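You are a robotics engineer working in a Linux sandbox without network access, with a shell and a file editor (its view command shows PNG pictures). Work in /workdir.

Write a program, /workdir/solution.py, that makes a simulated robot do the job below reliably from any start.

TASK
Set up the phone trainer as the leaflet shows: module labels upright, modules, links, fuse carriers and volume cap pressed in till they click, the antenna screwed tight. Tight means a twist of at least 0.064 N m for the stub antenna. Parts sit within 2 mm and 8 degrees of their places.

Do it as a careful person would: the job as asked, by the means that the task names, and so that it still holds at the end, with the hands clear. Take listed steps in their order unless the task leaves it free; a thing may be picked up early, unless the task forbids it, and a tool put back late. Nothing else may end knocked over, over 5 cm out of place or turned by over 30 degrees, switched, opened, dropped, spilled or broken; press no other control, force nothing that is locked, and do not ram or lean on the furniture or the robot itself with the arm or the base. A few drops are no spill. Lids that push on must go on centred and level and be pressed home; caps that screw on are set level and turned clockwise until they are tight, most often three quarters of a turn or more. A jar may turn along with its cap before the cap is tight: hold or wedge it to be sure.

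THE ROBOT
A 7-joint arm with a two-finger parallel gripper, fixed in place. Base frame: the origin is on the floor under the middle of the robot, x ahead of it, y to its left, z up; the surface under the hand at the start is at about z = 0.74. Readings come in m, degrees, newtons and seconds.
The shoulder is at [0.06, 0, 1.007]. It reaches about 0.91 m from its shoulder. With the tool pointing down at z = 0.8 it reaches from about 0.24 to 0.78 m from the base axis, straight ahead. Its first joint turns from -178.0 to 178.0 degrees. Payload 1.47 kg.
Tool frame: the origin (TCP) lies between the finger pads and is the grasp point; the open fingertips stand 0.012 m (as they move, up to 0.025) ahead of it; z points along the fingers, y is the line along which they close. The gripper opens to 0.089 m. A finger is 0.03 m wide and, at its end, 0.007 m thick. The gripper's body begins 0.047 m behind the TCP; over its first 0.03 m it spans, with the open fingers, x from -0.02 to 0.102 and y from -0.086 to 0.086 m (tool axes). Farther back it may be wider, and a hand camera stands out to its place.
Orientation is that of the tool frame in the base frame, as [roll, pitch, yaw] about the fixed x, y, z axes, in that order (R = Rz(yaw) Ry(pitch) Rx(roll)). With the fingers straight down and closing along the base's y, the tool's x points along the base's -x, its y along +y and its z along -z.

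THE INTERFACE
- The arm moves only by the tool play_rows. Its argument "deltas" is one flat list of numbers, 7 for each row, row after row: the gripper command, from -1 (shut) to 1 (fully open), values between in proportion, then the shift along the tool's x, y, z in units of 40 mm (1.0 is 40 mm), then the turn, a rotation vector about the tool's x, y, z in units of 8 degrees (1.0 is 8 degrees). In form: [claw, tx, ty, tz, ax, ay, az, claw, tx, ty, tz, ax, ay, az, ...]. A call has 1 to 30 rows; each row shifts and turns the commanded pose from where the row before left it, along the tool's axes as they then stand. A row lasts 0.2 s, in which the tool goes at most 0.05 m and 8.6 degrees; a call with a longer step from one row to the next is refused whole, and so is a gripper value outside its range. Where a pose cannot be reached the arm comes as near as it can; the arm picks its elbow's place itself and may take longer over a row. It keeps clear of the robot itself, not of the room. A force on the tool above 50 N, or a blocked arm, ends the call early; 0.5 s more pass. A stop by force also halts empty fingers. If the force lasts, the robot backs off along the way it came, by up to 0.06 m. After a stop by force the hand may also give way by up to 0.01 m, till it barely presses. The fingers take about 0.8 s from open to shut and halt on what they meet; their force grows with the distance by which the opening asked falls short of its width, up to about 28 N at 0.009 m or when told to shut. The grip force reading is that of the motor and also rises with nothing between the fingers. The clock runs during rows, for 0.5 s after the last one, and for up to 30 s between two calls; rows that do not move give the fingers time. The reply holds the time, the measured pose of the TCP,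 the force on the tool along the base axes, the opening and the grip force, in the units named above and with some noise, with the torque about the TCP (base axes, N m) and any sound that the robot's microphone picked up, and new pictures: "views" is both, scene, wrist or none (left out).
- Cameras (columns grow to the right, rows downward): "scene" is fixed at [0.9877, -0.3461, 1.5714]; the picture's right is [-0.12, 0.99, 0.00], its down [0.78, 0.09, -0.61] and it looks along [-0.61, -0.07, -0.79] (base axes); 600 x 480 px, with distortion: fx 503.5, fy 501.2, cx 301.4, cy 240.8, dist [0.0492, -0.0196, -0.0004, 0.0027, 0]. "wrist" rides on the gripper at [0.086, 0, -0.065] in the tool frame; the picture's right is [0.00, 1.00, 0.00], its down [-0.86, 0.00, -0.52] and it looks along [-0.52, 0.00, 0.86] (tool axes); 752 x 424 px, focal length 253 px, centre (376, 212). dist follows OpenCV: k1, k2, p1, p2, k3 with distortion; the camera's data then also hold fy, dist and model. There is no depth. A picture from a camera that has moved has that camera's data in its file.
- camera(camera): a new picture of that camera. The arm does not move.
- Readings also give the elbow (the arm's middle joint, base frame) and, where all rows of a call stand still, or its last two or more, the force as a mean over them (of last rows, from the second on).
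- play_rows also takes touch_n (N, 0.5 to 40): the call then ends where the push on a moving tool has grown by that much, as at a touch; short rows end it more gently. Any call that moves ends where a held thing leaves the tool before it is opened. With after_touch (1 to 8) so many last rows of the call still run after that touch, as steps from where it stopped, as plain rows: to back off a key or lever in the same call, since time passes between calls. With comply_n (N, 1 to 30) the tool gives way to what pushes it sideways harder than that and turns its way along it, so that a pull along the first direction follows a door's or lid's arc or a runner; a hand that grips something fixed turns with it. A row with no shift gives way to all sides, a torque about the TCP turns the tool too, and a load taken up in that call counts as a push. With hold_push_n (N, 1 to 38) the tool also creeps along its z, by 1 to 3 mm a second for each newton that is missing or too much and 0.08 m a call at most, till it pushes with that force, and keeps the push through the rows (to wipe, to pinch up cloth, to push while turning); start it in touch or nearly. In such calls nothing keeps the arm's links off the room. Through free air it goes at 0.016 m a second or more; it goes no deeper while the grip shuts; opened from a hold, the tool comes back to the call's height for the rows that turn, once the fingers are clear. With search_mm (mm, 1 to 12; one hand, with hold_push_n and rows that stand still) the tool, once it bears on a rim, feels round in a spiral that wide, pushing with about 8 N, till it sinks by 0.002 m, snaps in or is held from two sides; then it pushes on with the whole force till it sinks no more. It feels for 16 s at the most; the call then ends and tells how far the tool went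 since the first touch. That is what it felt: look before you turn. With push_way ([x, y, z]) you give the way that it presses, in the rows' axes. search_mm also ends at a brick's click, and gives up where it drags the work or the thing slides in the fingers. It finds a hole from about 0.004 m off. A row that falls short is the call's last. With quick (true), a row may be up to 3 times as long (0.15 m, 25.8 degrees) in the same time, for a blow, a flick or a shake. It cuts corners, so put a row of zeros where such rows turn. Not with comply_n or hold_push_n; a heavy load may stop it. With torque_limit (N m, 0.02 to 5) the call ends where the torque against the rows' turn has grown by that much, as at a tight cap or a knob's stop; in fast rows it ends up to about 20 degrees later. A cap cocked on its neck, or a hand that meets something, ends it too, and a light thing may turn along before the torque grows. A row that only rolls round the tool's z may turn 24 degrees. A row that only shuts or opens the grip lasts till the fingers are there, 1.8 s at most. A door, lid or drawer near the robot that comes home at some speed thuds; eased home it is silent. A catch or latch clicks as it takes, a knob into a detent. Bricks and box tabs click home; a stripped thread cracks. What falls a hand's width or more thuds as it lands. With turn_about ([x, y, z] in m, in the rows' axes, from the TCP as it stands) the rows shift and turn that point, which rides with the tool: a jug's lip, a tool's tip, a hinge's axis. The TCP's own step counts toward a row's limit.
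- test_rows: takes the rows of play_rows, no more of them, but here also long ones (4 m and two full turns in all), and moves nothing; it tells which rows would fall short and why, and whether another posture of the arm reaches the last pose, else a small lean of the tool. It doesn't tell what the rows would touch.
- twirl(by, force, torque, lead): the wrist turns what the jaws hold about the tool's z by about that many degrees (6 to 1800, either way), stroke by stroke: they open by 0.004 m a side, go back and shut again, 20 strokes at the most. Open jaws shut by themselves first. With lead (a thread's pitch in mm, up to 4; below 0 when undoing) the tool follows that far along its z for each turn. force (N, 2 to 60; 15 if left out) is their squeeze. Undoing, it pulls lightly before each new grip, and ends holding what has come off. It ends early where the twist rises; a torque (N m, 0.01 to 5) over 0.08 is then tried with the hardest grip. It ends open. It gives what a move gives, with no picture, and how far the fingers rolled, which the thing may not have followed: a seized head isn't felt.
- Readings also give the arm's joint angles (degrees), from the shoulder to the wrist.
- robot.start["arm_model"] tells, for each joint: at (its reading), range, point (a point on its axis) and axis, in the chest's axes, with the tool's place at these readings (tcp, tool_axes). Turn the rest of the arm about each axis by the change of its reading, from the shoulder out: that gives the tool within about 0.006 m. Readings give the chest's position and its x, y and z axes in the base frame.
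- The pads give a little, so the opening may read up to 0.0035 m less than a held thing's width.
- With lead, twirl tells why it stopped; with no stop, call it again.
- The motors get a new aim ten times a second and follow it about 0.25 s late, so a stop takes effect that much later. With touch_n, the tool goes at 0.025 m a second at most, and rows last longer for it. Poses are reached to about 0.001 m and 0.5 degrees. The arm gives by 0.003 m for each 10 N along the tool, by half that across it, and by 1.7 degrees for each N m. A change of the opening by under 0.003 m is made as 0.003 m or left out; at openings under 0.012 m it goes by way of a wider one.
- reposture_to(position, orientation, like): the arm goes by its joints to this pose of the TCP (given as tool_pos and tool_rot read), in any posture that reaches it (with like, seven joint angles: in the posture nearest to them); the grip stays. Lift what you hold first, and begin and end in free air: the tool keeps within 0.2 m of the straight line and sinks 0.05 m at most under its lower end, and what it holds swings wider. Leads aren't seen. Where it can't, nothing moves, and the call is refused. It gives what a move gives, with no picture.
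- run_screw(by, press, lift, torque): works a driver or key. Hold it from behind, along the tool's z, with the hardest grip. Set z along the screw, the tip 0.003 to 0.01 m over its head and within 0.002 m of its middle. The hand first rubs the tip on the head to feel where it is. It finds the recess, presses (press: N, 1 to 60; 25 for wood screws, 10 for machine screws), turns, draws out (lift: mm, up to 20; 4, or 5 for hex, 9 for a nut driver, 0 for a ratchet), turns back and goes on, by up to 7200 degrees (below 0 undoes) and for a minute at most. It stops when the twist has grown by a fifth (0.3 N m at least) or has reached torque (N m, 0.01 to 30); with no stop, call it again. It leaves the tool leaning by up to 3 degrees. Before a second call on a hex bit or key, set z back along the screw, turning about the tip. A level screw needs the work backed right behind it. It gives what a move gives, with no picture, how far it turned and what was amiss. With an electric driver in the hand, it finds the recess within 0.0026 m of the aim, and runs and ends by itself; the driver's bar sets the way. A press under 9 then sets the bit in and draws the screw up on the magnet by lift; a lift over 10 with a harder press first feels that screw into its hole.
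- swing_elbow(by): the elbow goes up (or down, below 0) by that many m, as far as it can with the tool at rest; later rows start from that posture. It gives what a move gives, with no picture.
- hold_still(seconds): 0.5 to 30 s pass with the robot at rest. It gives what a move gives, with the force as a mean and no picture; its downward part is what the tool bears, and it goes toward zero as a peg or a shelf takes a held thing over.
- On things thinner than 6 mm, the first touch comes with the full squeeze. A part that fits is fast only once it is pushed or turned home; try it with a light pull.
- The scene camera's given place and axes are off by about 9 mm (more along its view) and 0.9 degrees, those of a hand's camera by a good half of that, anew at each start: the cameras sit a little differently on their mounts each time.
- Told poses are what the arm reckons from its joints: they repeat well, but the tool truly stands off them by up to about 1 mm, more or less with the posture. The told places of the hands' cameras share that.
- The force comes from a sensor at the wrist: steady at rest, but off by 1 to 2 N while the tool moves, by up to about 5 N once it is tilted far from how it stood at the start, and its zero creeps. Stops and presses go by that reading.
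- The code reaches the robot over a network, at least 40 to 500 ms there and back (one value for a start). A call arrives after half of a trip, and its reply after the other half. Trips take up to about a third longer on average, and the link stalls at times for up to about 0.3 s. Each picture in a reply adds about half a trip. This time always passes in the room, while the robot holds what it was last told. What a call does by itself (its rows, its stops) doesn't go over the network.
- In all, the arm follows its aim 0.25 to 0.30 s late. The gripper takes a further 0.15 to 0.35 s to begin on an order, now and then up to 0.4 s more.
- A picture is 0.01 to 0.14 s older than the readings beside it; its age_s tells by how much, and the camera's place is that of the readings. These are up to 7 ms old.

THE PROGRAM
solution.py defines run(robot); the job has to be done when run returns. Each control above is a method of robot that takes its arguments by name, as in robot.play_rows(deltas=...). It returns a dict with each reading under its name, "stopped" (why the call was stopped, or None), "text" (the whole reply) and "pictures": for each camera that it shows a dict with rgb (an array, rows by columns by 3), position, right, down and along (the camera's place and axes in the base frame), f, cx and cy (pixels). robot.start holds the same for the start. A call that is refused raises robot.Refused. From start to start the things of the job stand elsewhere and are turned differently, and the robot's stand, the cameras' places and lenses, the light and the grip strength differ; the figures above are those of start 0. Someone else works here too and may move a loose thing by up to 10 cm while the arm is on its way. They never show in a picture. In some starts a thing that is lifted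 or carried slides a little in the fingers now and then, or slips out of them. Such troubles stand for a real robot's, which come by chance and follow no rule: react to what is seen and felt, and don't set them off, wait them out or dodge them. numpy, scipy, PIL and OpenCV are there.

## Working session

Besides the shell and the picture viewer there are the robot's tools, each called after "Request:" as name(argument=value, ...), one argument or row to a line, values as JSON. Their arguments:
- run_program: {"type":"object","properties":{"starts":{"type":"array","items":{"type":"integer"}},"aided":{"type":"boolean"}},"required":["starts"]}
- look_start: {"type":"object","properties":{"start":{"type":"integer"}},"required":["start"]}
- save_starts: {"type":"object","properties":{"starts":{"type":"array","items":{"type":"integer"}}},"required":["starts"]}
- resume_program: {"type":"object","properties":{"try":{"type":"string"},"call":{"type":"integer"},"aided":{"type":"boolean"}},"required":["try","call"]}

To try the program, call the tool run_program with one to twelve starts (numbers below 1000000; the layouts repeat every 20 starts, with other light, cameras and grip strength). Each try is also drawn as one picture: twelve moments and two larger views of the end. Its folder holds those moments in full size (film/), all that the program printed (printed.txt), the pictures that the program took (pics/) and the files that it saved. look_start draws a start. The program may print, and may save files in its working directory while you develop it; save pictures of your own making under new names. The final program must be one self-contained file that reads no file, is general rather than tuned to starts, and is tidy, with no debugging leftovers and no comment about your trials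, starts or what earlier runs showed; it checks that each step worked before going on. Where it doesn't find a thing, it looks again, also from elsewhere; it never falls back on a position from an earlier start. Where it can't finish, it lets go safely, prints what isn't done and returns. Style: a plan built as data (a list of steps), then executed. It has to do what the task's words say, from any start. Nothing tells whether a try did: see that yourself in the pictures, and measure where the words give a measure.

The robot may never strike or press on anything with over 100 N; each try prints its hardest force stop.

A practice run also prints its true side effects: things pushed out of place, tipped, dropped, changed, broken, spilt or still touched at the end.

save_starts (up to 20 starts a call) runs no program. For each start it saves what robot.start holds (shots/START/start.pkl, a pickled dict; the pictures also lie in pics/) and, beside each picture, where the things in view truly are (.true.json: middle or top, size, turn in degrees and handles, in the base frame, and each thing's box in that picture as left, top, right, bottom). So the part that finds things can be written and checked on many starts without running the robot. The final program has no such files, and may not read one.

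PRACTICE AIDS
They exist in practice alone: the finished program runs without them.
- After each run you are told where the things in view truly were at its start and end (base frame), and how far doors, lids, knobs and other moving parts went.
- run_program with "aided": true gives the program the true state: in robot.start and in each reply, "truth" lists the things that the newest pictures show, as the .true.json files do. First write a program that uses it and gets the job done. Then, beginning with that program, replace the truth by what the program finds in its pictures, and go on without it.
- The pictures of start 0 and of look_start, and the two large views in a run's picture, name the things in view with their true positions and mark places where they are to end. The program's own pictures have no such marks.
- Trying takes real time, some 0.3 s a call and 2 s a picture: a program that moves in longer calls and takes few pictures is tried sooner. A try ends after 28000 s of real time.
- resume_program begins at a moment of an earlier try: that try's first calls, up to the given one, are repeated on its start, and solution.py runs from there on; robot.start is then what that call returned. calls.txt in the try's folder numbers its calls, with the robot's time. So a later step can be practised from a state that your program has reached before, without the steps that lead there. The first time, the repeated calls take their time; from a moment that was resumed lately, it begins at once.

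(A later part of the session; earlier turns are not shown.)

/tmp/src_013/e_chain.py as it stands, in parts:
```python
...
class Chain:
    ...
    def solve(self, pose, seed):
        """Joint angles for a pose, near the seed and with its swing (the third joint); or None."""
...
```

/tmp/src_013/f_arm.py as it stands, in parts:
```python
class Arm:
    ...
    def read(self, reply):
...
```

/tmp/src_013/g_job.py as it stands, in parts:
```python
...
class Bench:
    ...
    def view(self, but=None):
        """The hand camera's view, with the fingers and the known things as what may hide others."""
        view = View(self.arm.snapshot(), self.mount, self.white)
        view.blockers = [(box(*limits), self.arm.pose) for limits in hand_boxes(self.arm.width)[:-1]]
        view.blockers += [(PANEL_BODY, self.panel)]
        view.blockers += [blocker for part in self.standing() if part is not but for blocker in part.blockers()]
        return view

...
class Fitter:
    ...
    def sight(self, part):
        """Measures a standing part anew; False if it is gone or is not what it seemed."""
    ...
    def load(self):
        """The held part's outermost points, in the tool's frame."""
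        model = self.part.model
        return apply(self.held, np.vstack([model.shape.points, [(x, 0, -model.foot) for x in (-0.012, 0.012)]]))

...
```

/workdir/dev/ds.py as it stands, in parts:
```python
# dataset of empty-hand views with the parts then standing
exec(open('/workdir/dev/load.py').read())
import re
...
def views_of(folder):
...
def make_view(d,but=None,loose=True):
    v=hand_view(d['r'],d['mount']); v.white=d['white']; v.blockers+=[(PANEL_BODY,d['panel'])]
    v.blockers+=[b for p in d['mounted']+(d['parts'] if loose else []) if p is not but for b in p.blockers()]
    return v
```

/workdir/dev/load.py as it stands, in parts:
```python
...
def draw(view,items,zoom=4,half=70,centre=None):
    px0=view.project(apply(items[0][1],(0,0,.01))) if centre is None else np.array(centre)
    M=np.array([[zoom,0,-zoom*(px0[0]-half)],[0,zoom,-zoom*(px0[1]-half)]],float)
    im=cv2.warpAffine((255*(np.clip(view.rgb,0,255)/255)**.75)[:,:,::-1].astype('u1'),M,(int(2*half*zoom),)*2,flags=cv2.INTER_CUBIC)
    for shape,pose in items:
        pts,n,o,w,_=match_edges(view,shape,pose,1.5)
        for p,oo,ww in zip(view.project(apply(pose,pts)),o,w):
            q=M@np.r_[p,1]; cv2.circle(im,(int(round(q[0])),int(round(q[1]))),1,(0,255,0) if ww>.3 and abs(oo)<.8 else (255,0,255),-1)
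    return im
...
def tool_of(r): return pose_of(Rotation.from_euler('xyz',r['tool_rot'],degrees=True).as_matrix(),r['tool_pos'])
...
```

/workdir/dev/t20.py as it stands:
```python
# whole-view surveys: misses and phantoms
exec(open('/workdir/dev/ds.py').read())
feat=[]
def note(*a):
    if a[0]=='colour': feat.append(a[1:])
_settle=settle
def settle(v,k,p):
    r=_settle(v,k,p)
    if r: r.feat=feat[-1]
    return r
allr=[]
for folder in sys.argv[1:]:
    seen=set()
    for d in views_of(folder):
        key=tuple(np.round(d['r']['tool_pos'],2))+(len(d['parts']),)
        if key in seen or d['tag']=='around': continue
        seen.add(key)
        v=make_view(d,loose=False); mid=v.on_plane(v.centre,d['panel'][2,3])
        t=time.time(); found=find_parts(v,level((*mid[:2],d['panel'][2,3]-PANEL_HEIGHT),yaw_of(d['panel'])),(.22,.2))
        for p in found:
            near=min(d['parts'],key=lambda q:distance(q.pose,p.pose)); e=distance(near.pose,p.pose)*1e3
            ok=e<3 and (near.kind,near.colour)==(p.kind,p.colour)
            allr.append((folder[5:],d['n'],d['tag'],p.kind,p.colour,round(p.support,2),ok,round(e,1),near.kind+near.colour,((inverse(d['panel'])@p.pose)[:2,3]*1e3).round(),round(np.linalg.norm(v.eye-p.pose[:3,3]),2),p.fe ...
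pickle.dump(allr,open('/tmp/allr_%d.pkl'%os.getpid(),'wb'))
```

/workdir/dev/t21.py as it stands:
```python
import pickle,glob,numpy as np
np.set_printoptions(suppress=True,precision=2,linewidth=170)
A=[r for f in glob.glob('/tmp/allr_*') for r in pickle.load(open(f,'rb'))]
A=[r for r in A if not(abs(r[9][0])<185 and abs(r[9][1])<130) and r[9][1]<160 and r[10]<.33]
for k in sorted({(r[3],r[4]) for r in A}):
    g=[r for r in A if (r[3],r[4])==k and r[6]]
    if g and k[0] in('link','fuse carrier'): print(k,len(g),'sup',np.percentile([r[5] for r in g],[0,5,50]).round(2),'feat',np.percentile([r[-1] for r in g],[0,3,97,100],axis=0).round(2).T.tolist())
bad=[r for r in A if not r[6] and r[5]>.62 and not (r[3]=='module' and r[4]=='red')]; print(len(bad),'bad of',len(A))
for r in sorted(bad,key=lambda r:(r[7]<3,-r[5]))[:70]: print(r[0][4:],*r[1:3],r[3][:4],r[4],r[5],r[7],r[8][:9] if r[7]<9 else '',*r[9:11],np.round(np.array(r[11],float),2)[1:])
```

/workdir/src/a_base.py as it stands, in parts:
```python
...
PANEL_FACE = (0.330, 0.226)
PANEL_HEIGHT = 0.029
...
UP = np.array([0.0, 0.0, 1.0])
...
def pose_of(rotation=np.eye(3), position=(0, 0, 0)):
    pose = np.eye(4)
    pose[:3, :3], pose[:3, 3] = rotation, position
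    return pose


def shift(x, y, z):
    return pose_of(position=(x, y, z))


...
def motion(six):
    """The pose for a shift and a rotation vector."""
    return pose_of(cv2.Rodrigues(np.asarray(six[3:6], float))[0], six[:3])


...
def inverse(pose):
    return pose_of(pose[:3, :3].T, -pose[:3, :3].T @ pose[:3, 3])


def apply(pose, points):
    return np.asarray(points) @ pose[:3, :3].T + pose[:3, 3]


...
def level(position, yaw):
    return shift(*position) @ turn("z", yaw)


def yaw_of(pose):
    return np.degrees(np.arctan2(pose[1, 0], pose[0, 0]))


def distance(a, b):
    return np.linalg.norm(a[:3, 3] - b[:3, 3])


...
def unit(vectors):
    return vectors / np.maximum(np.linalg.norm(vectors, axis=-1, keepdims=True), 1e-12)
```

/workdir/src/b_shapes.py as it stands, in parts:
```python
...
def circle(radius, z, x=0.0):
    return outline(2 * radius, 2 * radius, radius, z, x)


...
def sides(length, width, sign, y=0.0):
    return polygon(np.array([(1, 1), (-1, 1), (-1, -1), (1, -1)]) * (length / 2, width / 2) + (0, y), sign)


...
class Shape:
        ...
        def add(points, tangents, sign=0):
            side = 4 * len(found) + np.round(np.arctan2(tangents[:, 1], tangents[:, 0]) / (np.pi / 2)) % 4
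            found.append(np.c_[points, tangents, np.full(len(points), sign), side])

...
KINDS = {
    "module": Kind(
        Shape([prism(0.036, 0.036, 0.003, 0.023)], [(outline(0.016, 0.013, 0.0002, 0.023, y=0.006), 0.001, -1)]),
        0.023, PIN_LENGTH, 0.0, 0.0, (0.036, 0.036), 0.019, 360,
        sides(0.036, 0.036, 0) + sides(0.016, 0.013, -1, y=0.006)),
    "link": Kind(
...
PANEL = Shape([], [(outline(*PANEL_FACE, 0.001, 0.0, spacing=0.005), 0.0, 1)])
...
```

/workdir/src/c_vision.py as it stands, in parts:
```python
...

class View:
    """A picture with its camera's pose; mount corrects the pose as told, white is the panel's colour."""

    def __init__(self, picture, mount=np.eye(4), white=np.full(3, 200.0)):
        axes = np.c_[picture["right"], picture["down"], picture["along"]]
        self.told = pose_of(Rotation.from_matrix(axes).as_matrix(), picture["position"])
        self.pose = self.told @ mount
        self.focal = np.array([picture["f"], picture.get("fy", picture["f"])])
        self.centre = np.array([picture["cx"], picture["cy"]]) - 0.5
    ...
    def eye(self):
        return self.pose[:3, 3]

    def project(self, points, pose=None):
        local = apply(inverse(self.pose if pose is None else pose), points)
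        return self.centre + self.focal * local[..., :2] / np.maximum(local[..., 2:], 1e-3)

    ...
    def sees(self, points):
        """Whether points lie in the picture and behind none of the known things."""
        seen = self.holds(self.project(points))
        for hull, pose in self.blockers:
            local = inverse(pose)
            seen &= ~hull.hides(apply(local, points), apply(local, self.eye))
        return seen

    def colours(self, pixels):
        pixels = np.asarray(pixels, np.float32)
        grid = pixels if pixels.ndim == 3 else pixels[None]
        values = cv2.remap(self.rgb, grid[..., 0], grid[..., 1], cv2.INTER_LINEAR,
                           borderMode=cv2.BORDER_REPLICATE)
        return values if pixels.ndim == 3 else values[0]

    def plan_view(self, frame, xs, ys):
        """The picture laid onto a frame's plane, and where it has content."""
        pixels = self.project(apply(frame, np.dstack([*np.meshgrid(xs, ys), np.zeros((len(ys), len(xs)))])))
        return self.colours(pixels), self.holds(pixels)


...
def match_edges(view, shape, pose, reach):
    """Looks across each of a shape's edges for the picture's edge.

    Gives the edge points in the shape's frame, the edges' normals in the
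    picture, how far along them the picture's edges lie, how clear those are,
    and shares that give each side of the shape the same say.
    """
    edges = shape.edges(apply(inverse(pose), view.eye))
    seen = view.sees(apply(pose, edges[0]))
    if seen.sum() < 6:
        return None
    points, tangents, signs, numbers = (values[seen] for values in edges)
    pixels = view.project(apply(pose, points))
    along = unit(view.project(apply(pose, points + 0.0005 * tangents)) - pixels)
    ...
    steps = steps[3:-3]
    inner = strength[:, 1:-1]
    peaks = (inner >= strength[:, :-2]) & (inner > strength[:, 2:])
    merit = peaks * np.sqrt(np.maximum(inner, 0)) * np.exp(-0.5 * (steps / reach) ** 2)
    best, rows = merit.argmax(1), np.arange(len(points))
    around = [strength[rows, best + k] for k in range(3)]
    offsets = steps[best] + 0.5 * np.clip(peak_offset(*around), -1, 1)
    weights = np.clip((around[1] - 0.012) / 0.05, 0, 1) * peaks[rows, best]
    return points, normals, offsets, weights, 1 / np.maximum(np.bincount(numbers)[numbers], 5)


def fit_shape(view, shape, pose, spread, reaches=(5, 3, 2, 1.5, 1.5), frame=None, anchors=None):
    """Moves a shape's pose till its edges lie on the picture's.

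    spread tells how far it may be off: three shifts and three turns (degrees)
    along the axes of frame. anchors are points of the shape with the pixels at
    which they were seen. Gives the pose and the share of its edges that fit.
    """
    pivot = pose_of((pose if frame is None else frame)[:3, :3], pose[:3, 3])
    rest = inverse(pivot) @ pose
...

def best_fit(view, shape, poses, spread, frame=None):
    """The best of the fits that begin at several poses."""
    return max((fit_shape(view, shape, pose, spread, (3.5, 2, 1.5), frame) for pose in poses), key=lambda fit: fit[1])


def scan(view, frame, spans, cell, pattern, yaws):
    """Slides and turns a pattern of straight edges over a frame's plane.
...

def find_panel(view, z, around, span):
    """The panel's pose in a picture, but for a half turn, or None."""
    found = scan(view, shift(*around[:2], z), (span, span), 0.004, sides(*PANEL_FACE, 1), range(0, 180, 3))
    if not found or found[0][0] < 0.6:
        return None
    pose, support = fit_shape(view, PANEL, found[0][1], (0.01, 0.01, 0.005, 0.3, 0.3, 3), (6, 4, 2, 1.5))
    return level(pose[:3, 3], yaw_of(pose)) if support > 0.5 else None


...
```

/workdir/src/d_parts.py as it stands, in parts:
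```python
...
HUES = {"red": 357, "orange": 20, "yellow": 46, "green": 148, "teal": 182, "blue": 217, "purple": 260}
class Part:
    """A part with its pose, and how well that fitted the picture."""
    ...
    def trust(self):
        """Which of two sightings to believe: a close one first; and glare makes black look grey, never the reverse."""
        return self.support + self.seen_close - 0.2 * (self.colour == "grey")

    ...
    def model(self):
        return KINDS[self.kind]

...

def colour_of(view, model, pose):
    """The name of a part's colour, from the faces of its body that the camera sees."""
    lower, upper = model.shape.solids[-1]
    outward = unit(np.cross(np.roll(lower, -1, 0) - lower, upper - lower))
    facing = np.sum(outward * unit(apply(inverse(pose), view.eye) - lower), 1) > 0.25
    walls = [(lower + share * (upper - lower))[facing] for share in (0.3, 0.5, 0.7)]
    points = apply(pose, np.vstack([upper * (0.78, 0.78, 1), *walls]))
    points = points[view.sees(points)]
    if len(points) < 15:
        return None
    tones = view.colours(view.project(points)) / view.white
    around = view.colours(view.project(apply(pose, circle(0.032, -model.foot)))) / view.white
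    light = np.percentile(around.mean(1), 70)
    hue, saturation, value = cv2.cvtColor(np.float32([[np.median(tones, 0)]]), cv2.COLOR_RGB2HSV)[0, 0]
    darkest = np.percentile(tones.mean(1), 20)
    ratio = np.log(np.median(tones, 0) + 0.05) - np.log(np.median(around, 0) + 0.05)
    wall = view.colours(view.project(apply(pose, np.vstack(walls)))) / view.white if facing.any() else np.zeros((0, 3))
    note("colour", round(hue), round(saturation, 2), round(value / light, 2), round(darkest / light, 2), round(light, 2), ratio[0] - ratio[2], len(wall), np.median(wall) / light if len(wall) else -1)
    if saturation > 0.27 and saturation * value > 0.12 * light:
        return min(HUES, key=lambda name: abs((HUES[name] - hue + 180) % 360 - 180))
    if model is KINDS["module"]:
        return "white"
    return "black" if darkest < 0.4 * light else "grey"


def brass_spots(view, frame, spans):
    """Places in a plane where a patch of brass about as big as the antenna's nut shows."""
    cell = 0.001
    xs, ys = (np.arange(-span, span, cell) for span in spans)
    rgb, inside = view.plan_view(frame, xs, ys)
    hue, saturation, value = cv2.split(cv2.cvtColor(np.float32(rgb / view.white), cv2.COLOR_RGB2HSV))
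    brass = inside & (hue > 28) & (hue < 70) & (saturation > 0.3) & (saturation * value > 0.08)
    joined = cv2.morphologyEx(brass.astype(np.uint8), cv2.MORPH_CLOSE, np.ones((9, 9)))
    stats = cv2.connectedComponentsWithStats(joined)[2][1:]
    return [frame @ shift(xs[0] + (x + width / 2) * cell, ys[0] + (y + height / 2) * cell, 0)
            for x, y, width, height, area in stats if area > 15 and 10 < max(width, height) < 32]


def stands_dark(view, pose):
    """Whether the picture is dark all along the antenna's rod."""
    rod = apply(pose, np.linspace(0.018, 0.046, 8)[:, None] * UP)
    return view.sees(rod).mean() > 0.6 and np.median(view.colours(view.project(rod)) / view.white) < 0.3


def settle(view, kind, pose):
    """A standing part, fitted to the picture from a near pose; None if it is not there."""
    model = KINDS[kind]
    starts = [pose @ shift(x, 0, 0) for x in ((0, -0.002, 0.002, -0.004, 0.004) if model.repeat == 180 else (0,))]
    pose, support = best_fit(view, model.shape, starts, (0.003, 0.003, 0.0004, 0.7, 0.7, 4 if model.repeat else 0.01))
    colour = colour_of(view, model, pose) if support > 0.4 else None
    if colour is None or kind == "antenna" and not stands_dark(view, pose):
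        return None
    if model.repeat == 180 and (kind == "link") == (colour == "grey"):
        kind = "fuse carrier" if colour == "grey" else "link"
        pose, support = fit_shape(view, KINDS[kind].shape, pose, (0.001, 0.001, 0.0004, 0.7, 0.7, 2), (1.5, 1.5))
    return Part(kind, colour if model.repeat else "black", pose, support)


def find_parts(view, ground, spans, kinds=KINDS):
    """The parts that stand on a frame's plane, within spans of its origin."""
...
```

```bash
cd /workdir; python - <<'E'
p='src/d_parts.py'; s=open(p).read()
a=s.index("    around = view.colours(view.project(apply(pose, circle(0.032"); b=s.index("def brass_spots")
s=s[:a]+'''    around = view.colours(view.project(apply(pose, circle(0.032, -model.foot)))) / view.white
    light = np.percentile(around.mean(1), 70)
    (hue, saturation, value), (_, backdrop, _) = cv2.cvtColor(
        np.float32([[np.median(tones, 0), np.median(around, 0)]]), cv2.COLOR_RGB2HSV)[0]
    darkest = np.percentile(tones.mean(1), 20)
    note("colour", round(hue), round(saturation, 2), round(value / light, 2), round(darkest / light, 2), round(light, 2), backdrop, backdrop - saturation)
    if saturation > 0.27 and saturation * value > 0.12 * light:
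        return min(HUES, key=lambda name: abs((HUES[name] - hue + 180) % 360 - 180))
    if model is KINDS["module"]:
        return "white"
    if darkest < 0.4 * light or not model.repeat:
        return "black"
    return "grey" if saturation < np.clip(backdrop - 0.03, 0.05, 0.11) else None


'''+s[b:]
s=s.replace('''Part(kind, colour if model.repeat else "black", pose, support)''','''Part(kind, colour if model.repeat else "black", pose, support)''')
open(p,'w').write(s)
E
rm -f /tmp/allr_*; (python dev/t20.py runs/012_start1 runs/013_start0 runs/013_start7 runs/013_start6 & python dev/t20.py runs/012_start2 runs/013_start4 runs/013_start8; wait); python dev/t21.py | head -50; python dev/t17.py
```

```text
('fuse carrier', 'grey') 142 sup [0.69 0.75 0.88] feat [[73.0, 94.0, 212.0, 220.0], [0.01, 0.01, 0.09, 0.1], [0.52, 0.53, 1.27, 1.33], [0.4, 0.41, 1.01, 1.3], [0.36, 0.41, 0.81, 0.86], [0.05, 0.09, 0.15, 0.16], [0.02, 0.03, 0.12, 0.14]]
('link', 'black') 217 sup [0.72 0.77 0.89] feat [[33.0, 101.88, 208.0, 223.0], [0.01, 0.02, 0.19, 0.22], [0.18, 0.21, 0.57, 0.74], [0.15, 0.18, 0.32, 0.39], [0.41, 0.44, 0.77, 0.81], [0.06, 0.06, 0.16, 0.21], [-0.1, -0.06, 0.12, 0.17]]
('link', 'red') 152 sup [0.71 0.81 0.93] feat [[0.0, 0.0, 360.0, 360.0], [0.31, 0.35, 0.65, 0.68], [0.5, 0.51, 1.4, 1.44], [0.26, 0.26, 0.67, 0.69], [0.38, 0.44, 0.78, 0.79], [0.01, 0.04, 0.2, 0.33], [-0.61, -0.54, -0.22, -0.14]]
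24 bad of 1087
start7 339 sight fuse grey 0.72 3.0 fuse carr [213.  53.] 0.26 [0.03 0.88 0.49 0.59 0.15 0.11]
start2 419 sight link red 0.7 4.2 linkred [273. 115.] 0.18 [ 0.47  0.77  0.5   0.7   0.12 -0.35]
start7 280 sight fuse grey 0.68 29.9  [246.  53.] 0.19 [0.08 0.56 0.46 0.7  0.12 0.04]
start1 315 sight fuse grey 0.66 27.6  [244.  53.] 0.23 [0.09 0.56 0.47 0.44 0.16 0.06]
start7 16 survey fuse grey 0.65 22.6  [238.  51.] 0.26 [0.1  0.53 0.47 0.71 0.13 0.03]
start7 312 sight fuse grey 0.65 11.1  [336. -70.] 0.15 [0.01 0.82 0.46 0.71 0.13 0.12]
start0 267 sight fuse grey 0.64 26.6  [243.  55.] 0.2 [0.09 0.51 0.43 0.56 0.12 0.03]
start1 14 survey fuse grey 0.97 0.9 linkblack [277.  53.] 0.26 [0.06 0.47 0.45 0.63 0.14 0.08]
start1 14 survey fuse grey 0.96 0.9 linkblack [277.  53.] 0.26 [0.06 0.47 0.45 0.63 0.14 0.08]
start0 340 sight fuse grey 0.96 0.4 linkblack [216. 115.] 0.26 [0.03 0.48 0.47 0.58 0.18 0.16]
start2 14 survey fuse grey 0.94 1.2 linkblack [277.  53.] 0.26 [0.03 0.46 0.45 0.65 0.14 0.1 ]
start2 14 survey fuse grey 0.93 1.2 linkblack [277.  53.] 0.26 [0.03 0.46 0.45 0.65 0.14 0.1 ]
start2 14 survey fuse grey 0.91 1.3 linkblack [216.  -9.] 0.27 [0.03 0.59 0.55 0.62 0.14 0.11]
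start2 14 survey fuse grey 0.91 1.4 linkblack [217.  -9.] 0.27 [0.03 0.58 0.55 0.62 0.14 0.11]
start2 309 sight fuse grey 0.91 1.3 linkblack [277.  53.] 0.21 [0.03 0.58 0.53 0.63 0.08 0.06]
start6 12 survey fuse grey 0.9 1.4 linkblack [216.  -9.] 0.27 [0.02 0.68 0.66 0.65 0.12 0.1 ]
start1 14 survey fuse grey 0.88 1.3 linkblack [217.  -9.] 0.27 [0.05 0.55 0.52 0.62 0.14 0.1 ]
start1 14 survey fuse grey 0.87 1.2 linkblack [217.  -9.] 0.27 [0.05 0.55 0.52 0.61 0.14 0.1 ]
start7 280 sight fuse grey 0.86 1.4 linkblack [337.  53.] 0.15 [0.   0.45 0.42 0.78 0.12 0.12]
start7 280 sight fuse grey 0.85 1.4 linkblack [337.  53.] 0.15 [0.   0.45 0.42 0.78 0.12 0.12]
start0 267 sight fuse grey 0.83 1.2 linkblack [336.  53.] 0.15 [0.03 0.53 0.47 0.63 0.1  0.07]
start4 267 sight fuse grey 0.82 1.0 linkblack [336.  53.] 0.15 [0.02 0.53 0.5  0.74 0.13 0.11]
start0 267 sight fuse grey 0.81 1.3 linkblack [336.  53.] 0.15 [0.03 0.53 0.47 0.63 0.1  0.07]
start4 267 sight fuse grey 0.73 0.5 linkblack [337.  54.] 0.15 [0.02 0.53 0.5  0.74 0.13 0.11]
012_start1 26 merit [0.83 0.91 0.96] found 0.73 sup [0.71 0.83 0.88] err [0.67 1.43] wrongcol 2
012_start2 25 merit [0.83 0.88 0.95] found 0.76 sup [0.74 0.86 0.9 ] err [1.18 1.62] wrongcol 3
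013_start0 22 merit [0.82 0.86 0.91] found 0.77 sup [0.8  0.91 0.95] err [0.82 1.18] wrongcol 3
013_start4 27 merit [0.82 0.87 0.93] found 0.78 sup [0.74 0.82 0.92] err [0.89 1.29] wrongcol 3
013_start6 1 merit [0.82 0.82 0.82] found 1.0 sup [0.91 0.91 0.91] err [1.19 1.19] wrongcol 0
013_start7 15 merit [0.83 0.91 0.97] found 0.73 sup [0.86 0.92 0.96] err [1.07 1.53] wrongcol 2
013_start8 1 merit [0.77 0.77 0.77] found 1.0 sup [0.92 0.92 0.92] err [0.81 0.81] wrongcol 0
```

```bash
cd /workdir; cat > dev/t22.py <<'E'
exec(open('/workdir/dev/ds.py').read())
rows=[]
for folder in ['runs/012_start1','runs/012_start2']+['runs/013_start%d'%s for s in (0,4,6,7,8)]:
    seen=set()
    for d in views_of(folder):
        key=tuple(np.round(d['r']['tool_pos'],2))+(len(d['parts']),)
        if key in seen: continue
        seen.add(key)
        for p in d['parts']:
            if p.model.repeat!=180 or p.colour=='red': continue
            v=make_view(d,but=p); top=apply(p.pose,p.model.shape.solids[0][1])
            if v.sees(top).mean()<.9 or np.linalg.norm(v.eye-p.pose[:3,3])>.28: continue
            pose,s=fit_shape(v,p.model.shape,p.pose,(.002,.002,.0004,.7,.7,3),(3,2,1.5))
            lower,upper=p.model.shape.solids[-1]
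            outward = unit(np.cross(np.roll(lower, -1, 0) - lower, upper - lower))
            facing = np.sum(outward * unit(apply(inverse(pose), v.eye) - lower), 1) > 0.25
            W=apply(pose,np.vstack([(lower + sh * (upper - lower))[facing] for sh in (0.3, 0.5, 0.7)])); W=W[v.sees(W)] if len(W) else W
            col=lambda P:(v.colours(v.project(P))/v.white).mean(1)
            light=np.percentile(col(apply(pose,circle(.032,-.011))),70)
            T=np.median(col(apply(pose,upper*(.78,.78,1))))
            tool=tool_of(d['r']); target=np.linalg.norm((apply(inverse(tool),p.pose[:3,3]))[:2])<.025
            rows.append((p.colour=='grey',d['tag']=='around',target,len(W),np.median(col(W))/light if len(W) else -1,T/light,light))
A=np.array(rows,float)
for g in (0,1):
  for name,m in (('walls',(A[:,3]>=12)&(A[:,1]==0)),('nowalls',(A[:,3]<12)&(A[:,1]==0)),('target sight',(A[:,2]==1)&(A[:,1]==0)),('target around',(A[:,2]==1)&(A[:,1]==1))):
    B=A[(A[:,0]==g)&m]; print('grey' if g else 'black',name,len(B),'wall',np.percentile(B[:,4],[0,5,50,95,100]),'top',np.percentile(B[:,5],[0,5,50,95,100]))
E
python dev/t22.py
```

```text
black walls 92 wall [0.16 0.18 0.23 0.34 0.39] top [0.18 0.24 0.36 0.58 0.74]
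black nowalls 9 wall [-1.   -1.   -1.   -0.23  0.29] top [0.4  0.4  0.46 0.57 0.58]
black target sight 30 wall [-1.   -0.47  0.21  0.26  0.27] top [0.18 0.21 0.39 0.53 0.58]
black target around 28 wall [0.21 0.21 0.25 0.31 0.35] top [0.37 0.37 0.66 0.9  1.04]
grey walls 72 wall [0.41 0.42 0.5  0.64 0.8 ] top [0.61 0.71 0.96 1.28 1.34]
grey nowalls 7 wall [-1. -1. -1. -1. -1.] top [0.96 0.96 0.98 1.03 1.03]
grey target sight 5 wall [0.47 0.48 0.52 0.59 0.6 ] top [0.66 0.68 0.77 0.93 0.95]
grey target around 5 wall [0.6  0.6  0.65 0.84 0.88] top [0.79 0.83 1.02 1.12 1.14]
```

```bash
cd /workdir; python - <<'E'
p='src/d_parts.py'; s=open(p).read()
a=s.index("def colour_of"); b=s.index("def brass_spots")
s=s[:a]+'''def colour_of(view, model, pose):
    """The name of a part's colour, or None. Glare falls on its top, so its walls tell black from grey."""
    lower, upper = model.shape.solids[-1]
    outward = unit(np.cross(np.roll(lower, -1, 0) - lower, upper - lower))
    facing = np.sum(outward * unit(apply(inverse(pose), view.eye) - lower), 1) > 0.25
    walls = view.tones(apply(pose, np.vstack([(lower + share * (upper - lower))[facing] for share in (0.3, 0.5, 0.7)])))
    body = np.vstack([walls, view.tones(apply(pose, upper * (0.78, 0.78, 1)))])
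    around = view.colours(view.project(apply(pose, circle(0.032, -model.foot)))) / view.white
    if len(body) < 15:
        return None
    light = np.percentile(around.mean(1), 70)
    (hue, saturation, value), (_, backdrop, _) = cv2.cvtColor(
        np.float32([[np.median(body, 0), np.median(around, 0)]]), cv2.COLOR_RGB2HSV)[0]
    if saturation > 0.27 and saturation * value > 0.12 * light:
        return min(HUES, key=lambda name: abs((HUES[name] - hue + 180) % 360 - 180))
    if model is KINDS["module"]:
        return "white"
    if not model.repeat or (np.median(walls) < 0.4 * light if len(walls) >= 12 else np.median(body) < 0.75 * light):
        return "black"
    return "grey" if saturation < np.clip(backdrop - 0.03, 0.05, 0.11) else None


'''+s[b:]
s=s.replace('''        """Which of two sightings to believe: a close one first; and glare makes black look grey, never the reverse."""
        return self.support + self.seen_close - 0.2 * (self.colour == "grey")''','''        """Which of two sightings to believe: a close one first, and a marked part before the plain fuse carrier."""
        return self.support + self.seen_close - 0.15 * (self.colour == "grey")''')
s=s.replace('''    rod = apply(pose, np.linspace(0.018, 0.046, 8)[:, None] * UP)
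    return view.sees(rod).mean() > 0.6 and np.median(view.colours(view.project(rod)) / view.white) < 0.3''','''    rod = view.tones(apply(pose, np.linspace(0.018, 0.046, 8)[:, None] * UP))
    return len(rod) > 4 and np.median(rod) < 0.3''')
open(p,'w').write(s)

p='src/c_vision.py'; s=open(p).read()
s=s.replace('''    def plan_view(self''','''    def tones(self, points):
        """The colours of those of the points that are in sight, as shares of white."""
        points = points[self.sees(points)]
        return self.colours(self.project(points)) / self.white if len(points) else points

    def plan_view(self''')
a=s.index("def fit_shape"); b=s.index("def best_fit")
s=s[:a]+'''def fit_shape(view, shape, pose, spread, reaches=(5, 3, 2, 1.5, 1.5), frame=None, anchors=NO_SOCKETS):
    """Moves a shape's pose till its edges lie on the picture's.

    spread tells how far it may be off: three shifts and three turns (degrees)
    along the axes of frame. anchors are points of the shape with the pixels at
    which they were seen. Gives the pose and the share of its edges that fit.
    """
    pivot = pose_of((pose if frame is None else frame)[:3, :3], pose[:3, 3])
    rest = inverse(pivot) @ pose
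    scale = np.r_[spread[:3], np.radians(spread[3:])]
    state, support = np.zeros(6), 0.0
    fixed = (*(np.repeat(values, 2, 0) for values in anchors), np.tile(np.eye(2), (len(anchors[0]), 1)),
             np.full(2 * len(anchors[0]), 8.0))

    def placed(values):
        return pivot @ motion(values * scale) @ rest

    for reach in reaches:
        *matches, shares = match_edges(view, shape, placed(state), reach) or (*(values[:0] for values in fixed), [])
        points, targets, normals, weights = (np.concatenate(pair) for pair in zip(matches, fixed))

        def misses(values):
            return np.sum((view.project(apply(placed(values), points)) - targets) * normals, 1)

        miss = misses(state)
        slopes = np.stack([(misses(state + 0.01 * step) - miss) / 0.01 for step in np.eye(6)], 1)
        change = np.zeros(6)
        for width in (0.6 * reach, 0.35 * reach, 0.3 * reach):
            trust = weights / (1 + ((miss + slopes @ change) / width) ** 2) ** 2
            change = np.linalg.solve(slopes.T @ (trust[:, None] * slopes) + np.eye(6),
                                     -slopes.T @ (trust * miss) - state)
        state += change
        fits = np.minimum(1.5 * weights, 1) / (1 + (miss + slopes @ change) ** 4)
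        support = np.average(fits[:len(shares)], weights=shares) if len(shares) else 0.0
    return placed(state), support


'''+s[b:]
s=s.replace('''    Gives the edge points in the shape's frame, the edges' normals in the
    picture, how far along them the picture's edges lie, how clear those are,
    and shares that give each side of the shape the same say.''','''    Gives the edge points in the shape's frame, the pixels at which they show,
    the edges' normals there, how clear they are, and shares that give each
    side of the shape the same say; or None if hardly an edge is in sight.''')
s=s.replace("return points, normals, offsets, weights, 1 / np","return points, pixels + offsets[:, None] * normals, normals, weights, 1 / np")
s=s.replace("class View:",'''NO_SOCKETS = (np.zeros((0, 3)), np.zeros((0, 2)))


class View:''')
s=s.replace('''    found = scan(view, shift(*around[:2], z), (span, span), 0.004, sides(*PANEL_FACE, 1), range(0, 180, 3))
    if not found or found[0][0] < 0.6:
        return None
    pose, support = fit_shape(view, PANEL, found[0][1], (0.01, 0.01, 0.005, 0.3, 0.3, 3), (6, 4, 2, 1.5))
''','''    found = [place for height in heights for place in
             scan(view, shift(*around[:2], height), (span, span), 0.004, sides(*PANEL_FACE, 1), range(0, 180, 3))]
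    merit, pose = max(found, key=lambda place: place[0], default=(0, None))
    if merit < 0.6:
        return None
    pose, support = fit_shape(view, PANEL, pose, (0.01, 0.01, 0.005, 0.3, 0.3, 3), (6, 4, 2, 1.5))
''').replace("def find_panel(view, z, around, span):","def find_panel(view, around, span, heights):")
open(p,'w').write(s)
p='dev/load.py'; s=open(p).read()
s=s.replace("""        pts,n,o,w,_=match_edges(view,shape,pose,1.5)
""","""        m=match_edges(view,shape,pose,1.5)
        if m is None: continue
        pts,tg,n,w,_=m; o=np.linalg.norm(tg-view.project(apply(pose,pts)),axis=1)
""")
open(p,'w').write(s)
E
python dev/t17.py
```

```text
012_start1 26 merit [0.83 0.91 0.96] found 0.73 sup [0.71 0.83 0.88] err [0.67 1.43] wrongcol 2
012_start2 25 merit [0.83 0.88 0.95] found 0.76 sup [0.74 0.86 0.9 ] err [1.18 1.62] wrongcol 3
013_start0 22 merit [0.82 0.86 0.91] found 0.77 sup [0.8  0.91 0.95] err [0.82 1.18] wrongcol 3
013_start4 27 merit [0.82 0.87 0.93] found 0.78 sup [0.74 0.82 0.92] err [0.89 1.29] wrongcol 3
013_start6 1 merit [0.82 0.82 0.82] found 1.0 sup [0.91 0.91 0.91] err [1.19 1.19] wrongcol 0
013_start7 15 merit [0.83 0.91 0.97] found 0.73 sup [0.86 0.92 0.96] err [1.07 1.53] wrongcol 2
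013_start8 1 merit [0.77 0.77 0.77] found 1.0 sup [0.92 0.92 0.92] err [0.81 0.81] wrongcol 0
```

```bash
cd /workdir; cat > dev/t23.py <<'E'
exec(open('/workdir/dev/ds.py').read())
for folder in ['runs/012_start2']+['runs/013_start%d'%s for s in (0,4)]:
    seen=set()
    for d in views_of(folder):
        key=tuple(np.round(d['r']['tool_pos'],2))+(len(d['parts']),)
        if key in seen: continue
        seen.add(key)
        for p in d['parts']:
            if p.kind!='fuse carrier': continue
            v=make_view(d,but=p); top=apply(p.pose,p.model.shape.solids[0][1])
            if v.sees(top).mean()<.9 or np.linalg.norm(v.eye-p.pose[:3,3])>.26: continue
            g=level((*p.pose[:2,3],d['panel'][2,3]-PANEL_HEIGHT),yaw_of(d['panel']))
            q=find_parts(v,g,(.012,.012),['link','fuse carrier'])
            if q and q[0].colour=='grey' and distance(q[0].pose,p.pose)<.0025: continue
            pose,s=fit_shape(v,p.model.shape,p.pose,(.002,.002,.0004,.7,.7,3),(3,2,1.5))
            print(folder[5:],d['n'],d['tag'],((inverse(d['panel'])@p.pose)[:2,3]*1e3),(apply(inverse(d['panel']),v.eye)*1e3).round(),round(s,2),colour_of(v,p.model,pose),[(x.colour,round(x.support,2),round(distance(x.pose,p.pose)*1e3,1)) for x in q])
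E
python dev/t23.py
```

```text
012_start2 252 sight [216.  53.] [306. 113. 132.] 0.93 None []
012_start2 253 around [216.  53.] [306. 111.  79.] 0.82 black [('black', np.float64(0.64), np.float64(0.7)), ('black', np.float64(0.65), np.float64(0.7))]
012_start2 309 sight [216.  53.] [425.  50. 131.] 0.72 grey [('grey', np.float64(0.6), np.float64(4.2)), ('grey', np.float64(0.74), np.float64(0.6))]
012_start2 310 around [337.  -8.] [424.  48.  79.] 0.88 black [('black', np.float64(0.69), np.float64(1.4)), ('black', np.float64(0.69), np.float64(1.3))]
012_start2 386 around [216.  53.] [365.  46.  79.] 0.75 grey [('grey', np.float64(0.62), np.float64(4.2)), ('grey', np.float64(0.78), np.float64(0.3))]
012_start2 386 around [337.  -8.] [365.  46.  79.] 0.89 black [('black', np.float64(0.7), np.float64(1.4)), ('black', np.float64(0.71), np.float64(1.4))]
013_start0 268 around [337.  -8.] [370.  61.  80.] 0.92 black [('black', np.float64(0.7), np.float64(0.9)), ('black', np.float64(0.71), np.float64(0.7))]
013_start0 295 around [216.  53.] [369. -64.  80.] 0.76 grey [('grey', np.float64(0.43), np.float64(4.2)), ('grey', np.float64(0.81), np.float64(0.4))]
013_start0 311 around [337.  -8.] [429.  60.  81.] 0.88 black [('black', np.float64(0.69), np.float64(1.1))]
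013_start0 372 sight [216.  53.] [309. 120. 132.] 0.98 None []
013_start0 373 around [216.  53.] [310. 122.  80.] 0.87 black [('black', np.float64(0.67), np.float64(0.5))]
013_start4 268 around [216.  53.] [363.  61.  78.] 0.61 grey [('grey', np.float64(0.54), np.float64(4.8)), ('grey', np.float64(0.62), np.float64(1.1))]
013_start4 268 around [337.  -8.] [363.  61.  78.] 0.84 black [('black', np.float64(0.51), np.float64(1.3)), ('black', np.float64(0.57), np.float64(1.1))]
013_start4 320 around [216.  53.] [424.  65.  78.] 0.67 grey [('grey', np.float64(0.58), np.float64(5.3)), ('grey', np.float64(0.67), np.float64(1.2))]
013_start4 320 around [337.  -8.] [424.  65.  78.] 0.83 black [('black', np.float64(0.61), np.float64(0.7))]
013_start4 367 sight [216.  53.] [305. 118. 130.] 0.93 None []
013_start4 368 around [216.  53.] [303. 123.  79.] 0.76 black [('black', np.float64(0.58), np.float64(0.3))]
```

```bash
cd /workdir; python - <<'E'
p='src/d_parts.py'; s=open(p).read()
a=s.index("def colour_of"); b=s.index("def brass_spots")
s=s[:a]+'''def colour_of(view, model, pose):
    """The name of a part's colour; None if it is only a shade of what lies round it."""
    lower, upper = model.shape.solids[-1]
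    outward = unit(np.cross(np.roll(lower, -1, 0) - lower, upper - lower))
    facing = np.sum(outward * unit(apply(inverse(pose), view.eye) - lower), 1) > 0.25
    walls = view.tones(apply(pose, np.vstack([(lower + share * (upper - lower))[facing] for share in (0.3, 0.5, 0.7)])))
    top = view.tones(apply(pose, upper * (0.78, 0.78, 1)))
    around = view.colours(view.project(apply(pose, circle(0.032, -model.foot)))) / view.white
    if len(top) < 10:
        return None
    light = np.percentile(around.mean(1), 70)
    medians = np.float32([[np.median(tones, 0) for tones in (np.vstack([walls, top]), top, around)]])
    (hue, saturation, value), (_, tint, bright), (_, backdrop, _) = cv2.cvtColor(medians, cv2.COLOR_RGB2HSV)[0]
    if saturation > 0.27 and saturation * value > 0.12 * light:
        return min(HUES, key=lambda name: abs((HUES[name] - hue + 180) % 360 - 180))
    if model is KINDS["module"]:
        return "white"
    shade = np.median(walls) if len(walls) >= 12 else bright / 2
    if not model.repeat or shade * bright < 0.24 * light ** 2:
        return "black"
    return "grey" if tint < np.clip(backdrop - 0.03, 0.05, 0.11) else None


'''+s[b:]
open(p,'w').write(s)
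E
sed -i 's/    if r: r.feat=feat\[-1\]/    if r: r.feat=(0,0)/' dev/t20.py
rm -f /tmp/allr_*; (python dev/t20.py runs/012_start1 runs/013_start0 runs/013_start7 runs/013_start6 & python dev/t20.py runs/012_start2 runs/013_start4 runs/013_start8; wait); python dev/t21.py | head -40; python dev/t23.py
```

```text
('fuse carrier', 'grey') 150 sup [0.69 0.75 0.88] feat [[0.0, 0.0, 0.0, 0.0], [0.0, 0.0, 0.0, 0.0]]
('link', 'black') 234 sup [0.72 0.77 0.89] feat [[0.0, 0.0, 0.0, 0.0], [0.0, 0.0, 0.0, 0.0]]
('link', 'red') 152 sup [0.71 0.81 0.93] feat [[0.0, 0.0, 0.0, 0.0], [0.0, 0.0, 0.0, 0.0]]
4 bad of 967
start7 339 sight fuse grey 0.72 3.0 fuse carr [213.  53.] 0.26 [0.]
start2 419 sight link red 0.7 4.2 linkred [273. 115.] 0.18 [0.]
start7 16 survey fuse grey 0.65 22.6  [238.  51.] 0.26 [0.]
start7 312 sight fuse grey 0.65 11.1  [336. -70.] 0.15 [0.]
012_start2 309 sight [216.  53.] [425.  50. 131.] 0.72 grey [('grey', np.float64(0.6), np.float64(4.2)), ('grey', np.float64(0.74), np.float64(0.6))]
012_start2 386 around [216.  53.] [365.  46.  79.] 0.75 grey [('grey', np.float64(0.62), np.float64(4.2)), ('grey', np.float64(0.78), np.float64(0.3))]
013_start0 295 around [216.  53.] [369. -64.  80.] 0.76 grey [('grey', np.float64(0.43), np.float64(4.2)), ('grey', np.float64(0.81), np.float64(0.4))]
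013_start4 268 around [216.  53.] [363.  61.  78.] 0.61 grey [('grey', np.float64(0.54), np.float64(4.8)), ('grey', np.float64(0.62), np.float64(1.1))]
013_start4 320 around [216.  53.] [424.  65.  78.] 0.67 grey [('grey', np.float64(0.58), np.float64(5.3)), ('grey', np.float64(0.67), np.float64(1.2))]
```

```bash
cd /workdir; for s in 1 2; do awk '/=====.*volume cap/{f=1} f' runs/012_start$s/printed.txt | grep -v "colour" | sed 's/J \[[^]]*\]//; s/  */ /g' | cut -c1-260 | awk '/antenna/{g=1} g || /inserted|home|pressed/' | tail -32; done
```

```text
 . inserted [ 0.27 0.22 1.39 -1.9 5.76 -5.65]
 . home volume cap True [ 0.34 0.56 -0.01 -7.06 5.77 -4.83]
 . ===== 567 (7, 'antenna', 'black', (0.146, 0.096))
#568 repo t1012 [277.7 -7.6 63.5] F [-0.2 -0.1 0.7] w 0.036 stops so far: 2, the hardest at 50 N
#569 play t1014 [277.5 -8.6 63.3] F [-0.4 0. 0.6] w 0.0251 wrist stops so far: 2, the hardest at 50 N
 . sight black antenna [-0.26 -0.16 0.01] 0.68
#570 play t1017 [276.1 -9. 26.2] F [-0.6 0.2 1.1] w 0.0251 touch_n wrist stops so far: 2, the hardest at 50 N
 . around (array([ 0.38, 0.29, -0.04]), np.float64(0.6791044776119403)) [-0.6 -0.13 0.12]
#571 play t1019 [276.1 -8.9 26.2] F [-0.6 0.3 1.4] w 0.0112 wrist stops so far: 2, the hardest at 50 N
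 . gripped [-0.12 0.16 0. -2. 0.68 0. ] [276.77 -7.84 -29.07] [ 0.83 0.04 54.83]
#572 play t1020 [276. -8.3 83.1] F [-0.4 -0.2 0.8] w 0.0112 stops so far: 2, the hardest at 50 N
#573 play t1022 [275.9 -7.8 93.1] F [-0.4 -0. 1.3] w 0.0112 stops so far: 2, the hardest at 50 N
#574 repo t1023 [145.5 95.3 93.7] F [-0.6 -0.3 0.9] w 0.0112 stops so far: 2, the hardest at 50 N
 . held [-1.01 -0.34 0.19 -1.49 13.32 0.13] 0.51 px 1.49 0.0112
 . panel [ 0.1 0.65 0.67 -0.47 0.08 1.51] 0.96 1
#576 play t1026 [145.2 95.9 70.6] F [-0.5 0.2 0.9] w 0.0112 touch_n wrist stops so far: 2, the hardest at 50 N
 . held [-0.42 -0.3 -0.01 -3.31 12.17 0.14] 0.52 px 0.63 0.0112
 . panel [ 0.12 -0.01 0.54 -0.64 0.26 0.15] 0.96 1
#577 play t1028 [145.4 95.9 62.1] F [-0.8 -0.2 2.2] w 0.0112 touch_n stops so far: 2, the hardest at 50 N stopped in row 2: the force on the tool changed by as much as was asked; the commanded pose now lies on the row's line, as far along as the tool got
 . inserted [-0.09 0.11 3.79 1.77 1.37 -1.65]
#578 twir t1069 [146. 95.7 60.6] F [-0.8 -0.1 1.5] w 0.0177 stops so far: 2, the hardest at 50 N fingers rolled: 720.0 strokes: 5
 . twirled [-0.73 0.28 2.73]
#579 twir t1105 [145.1 95.2 59.8] F [-0.9 -0.1 1.5] w 0.0177 stops so far: 2, the hardest at 50 N fingers rolled: 333.0 strokes: 5 stopped: the twist at the wrist rose to the torque asked for
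 . twirled [-1.32 -0.98 1.93]
#580 play t1107 [145.2 95.1 59.7] F [-0.9 -0.1 1.5] w 0.0112 stops so far: 2, the hardest at 50 N
#581 play t1109 [145.2 95.1 59.7] F [-0.8 -0.1 1.5] w 0.0112 stops so far: 2, the hardest at 50 N
#582 play t1110 [145.1 95.2 59.7] F [-1.3 -0.1 1. ] w 0.0112 stops so far: 2, the hardest at 50 N
 . twist [ 0.05 -0.03 0.1 ] -77.2
#583 play t1112 [145.1 95.2 59.7] F [-1.1 -0.2 1. ] w 0.0248 stops so far: 2, the hardest at 50 N
#584 play t1114 [144.9 96. 109.2] F [-0.8 -0.3 1. ] w 0.0248 stops so far: 2, the hardest at 50 N
#585 repo t1116 [ 0.5 40.5 160.3] F [-0.9 0.1 1.5] w 0.0248 stops so far: 2, the hardest at 50 N
 . home volume cap True [-0.13 0.23 0.09 -3.79 0.15 1.03]
 . ===== 516 (7, 'antenna', 'black', (0.146, 0.096))
#517 play t760 [117.5 -74.5 80.7] F [-1.1 0.8 -0.2] w 0.036 stops so far: 1, the hardest at 50 N
#518 repo t762 [271.5 -21.2 75.5] F [-0.5 0.5 0.2] w 0.036 stops so far: 1, the hardest at 50 N
#519 play t762 [271.9 -21.3 63.9] F [-0.6 0.4 0.3] w 0.036 stops so far: 1, the hardest at 50 N
#520 play t764 [271.8 -21.2 63.8] F [-0.6 0.4 0.4] w 0.026 wrist stops so far: 1, the hardest at 50 N
 . sight black antenna [-0.36 0.34 -0.01] 0.75
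#521 play t767 [271.2 -21.9 25.8] F [-0.6 0.4 0.1] w 0.026 touch_n wrist stops so far: 1, the hardest at 50 N
 . around (array([ 0.19, 0.03, -0.05]), np.float64(0.6858189308372411)) [0.28 0.58 0.63]
#522 play t768 [271.2 -21.8 25.8] F [-0.7 0.3 0.1] w 0.0112 wrist stops so far: 1, the hardest at 50 N
 . gripped [ 0.13 -0.27 -0. 7. -0.88 -0.01] [276.96 -9.01 -29.09] [ 0.01 -0.36 54.33]
#523 play t770 [271. -21.8 83. ] F [-0.6 0.5 -0.4] w 0.0112 stops so far: 1, the hardest at 50 N
#524 play t771 [270.7 -21.1 92.3] F [-0.6 0.3 -0.1] w 0.0112 stops so far: 1, the hardest at 50 N
#525 repo t772 [141. 85.4 93.9] F [-0.6 0.4 -0.2] w 0.0112 stops so far: 1, the hardest at 50 N
 . held [-0.55 -0.08 0.09 1.35 7.22 -0.11] 0.68 px 0.76 0.0112
 . panel [ 0.21 0.55 0.53 -0.54 -0.14 0.31] 0.98 2
#527 play t774 [140.9 85.1 69.7] F [-0.7 0.4 -0.2] w 0.0112 touch_n wrist stops so far: 1, the hardest at 50 N
 . held [-0.18 -0.27 -0.2 3.57 6.51 -0.1 ] 0.58 px 0.71 0.0112
 . panel [ 0.08 -0.27 0.3 -0.37 -0.15 0.38] 0.99 2
#528 play t776 [141.4 85.4 61.8] F [-0.6 0.5 0.9] w 0.0112 touch_n stops so far: 1, the hardest at 50 N stopped in row 2: the force on the tool changed by as much as was asked; the commanded pose now lies on the row's line, as far along as the tool got
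 . inserted [ 0.17 0.26 4.02 2.46 3.53 -0.76]
#529 twir t816 [140.6 85.2 59.9] F [-0.7 0.5 0.1] w 0.018 stops so far: 1, the hardest at 50 N fingers rolled: 720.0 strokes: 5
 . twirled [-0.82 -0.87 2.42]
#530 twir t851 [141. 85.7 59.2] F [-0.5 0.4 0.3] w 0.018 stops so far: 1, the hardest at 50 N fingers rolled: 333.0 strokes: 5 stopped: the twist at the wrist rose to the torque asked for
 . twirled [ 0.18 -0.48 1.72]
#531 play t853 [141. 85.7 59.1] F [-0.5 0.3 0.3] w 0.0112 stops so far: 1, the hardest at 50 N
#532 play t855 [141. 85.7 59.1] F [-0.5 0.4 0.3] w 0.0112 stops so far: 1, the hardest at 50 N
#533 play t856 [141. 85.7 59.1] F [-0.6 0.4 0.3] w 0.0112 stops so far: 1, the hardest at 50 N
 . twist [0. 0.01 0.09] -78.70000000000002
#534 play t858 [141. 85.7 59.1] F [-0.5 0.3 0.2] w 0.0248 stops so far: 1, the hardest at 50 N
#535 play t859 [141. 86.1 109.1] F [-0.4 0.5 0.2] w 0.0248 stops so far: 1, the hardest at 50 N
#536 repo t860 [ -4.7 30. 160.8] F [-0.1 0.3 -0.1] w 0.0248 stops so far: 1, the hardest at 50 N
```

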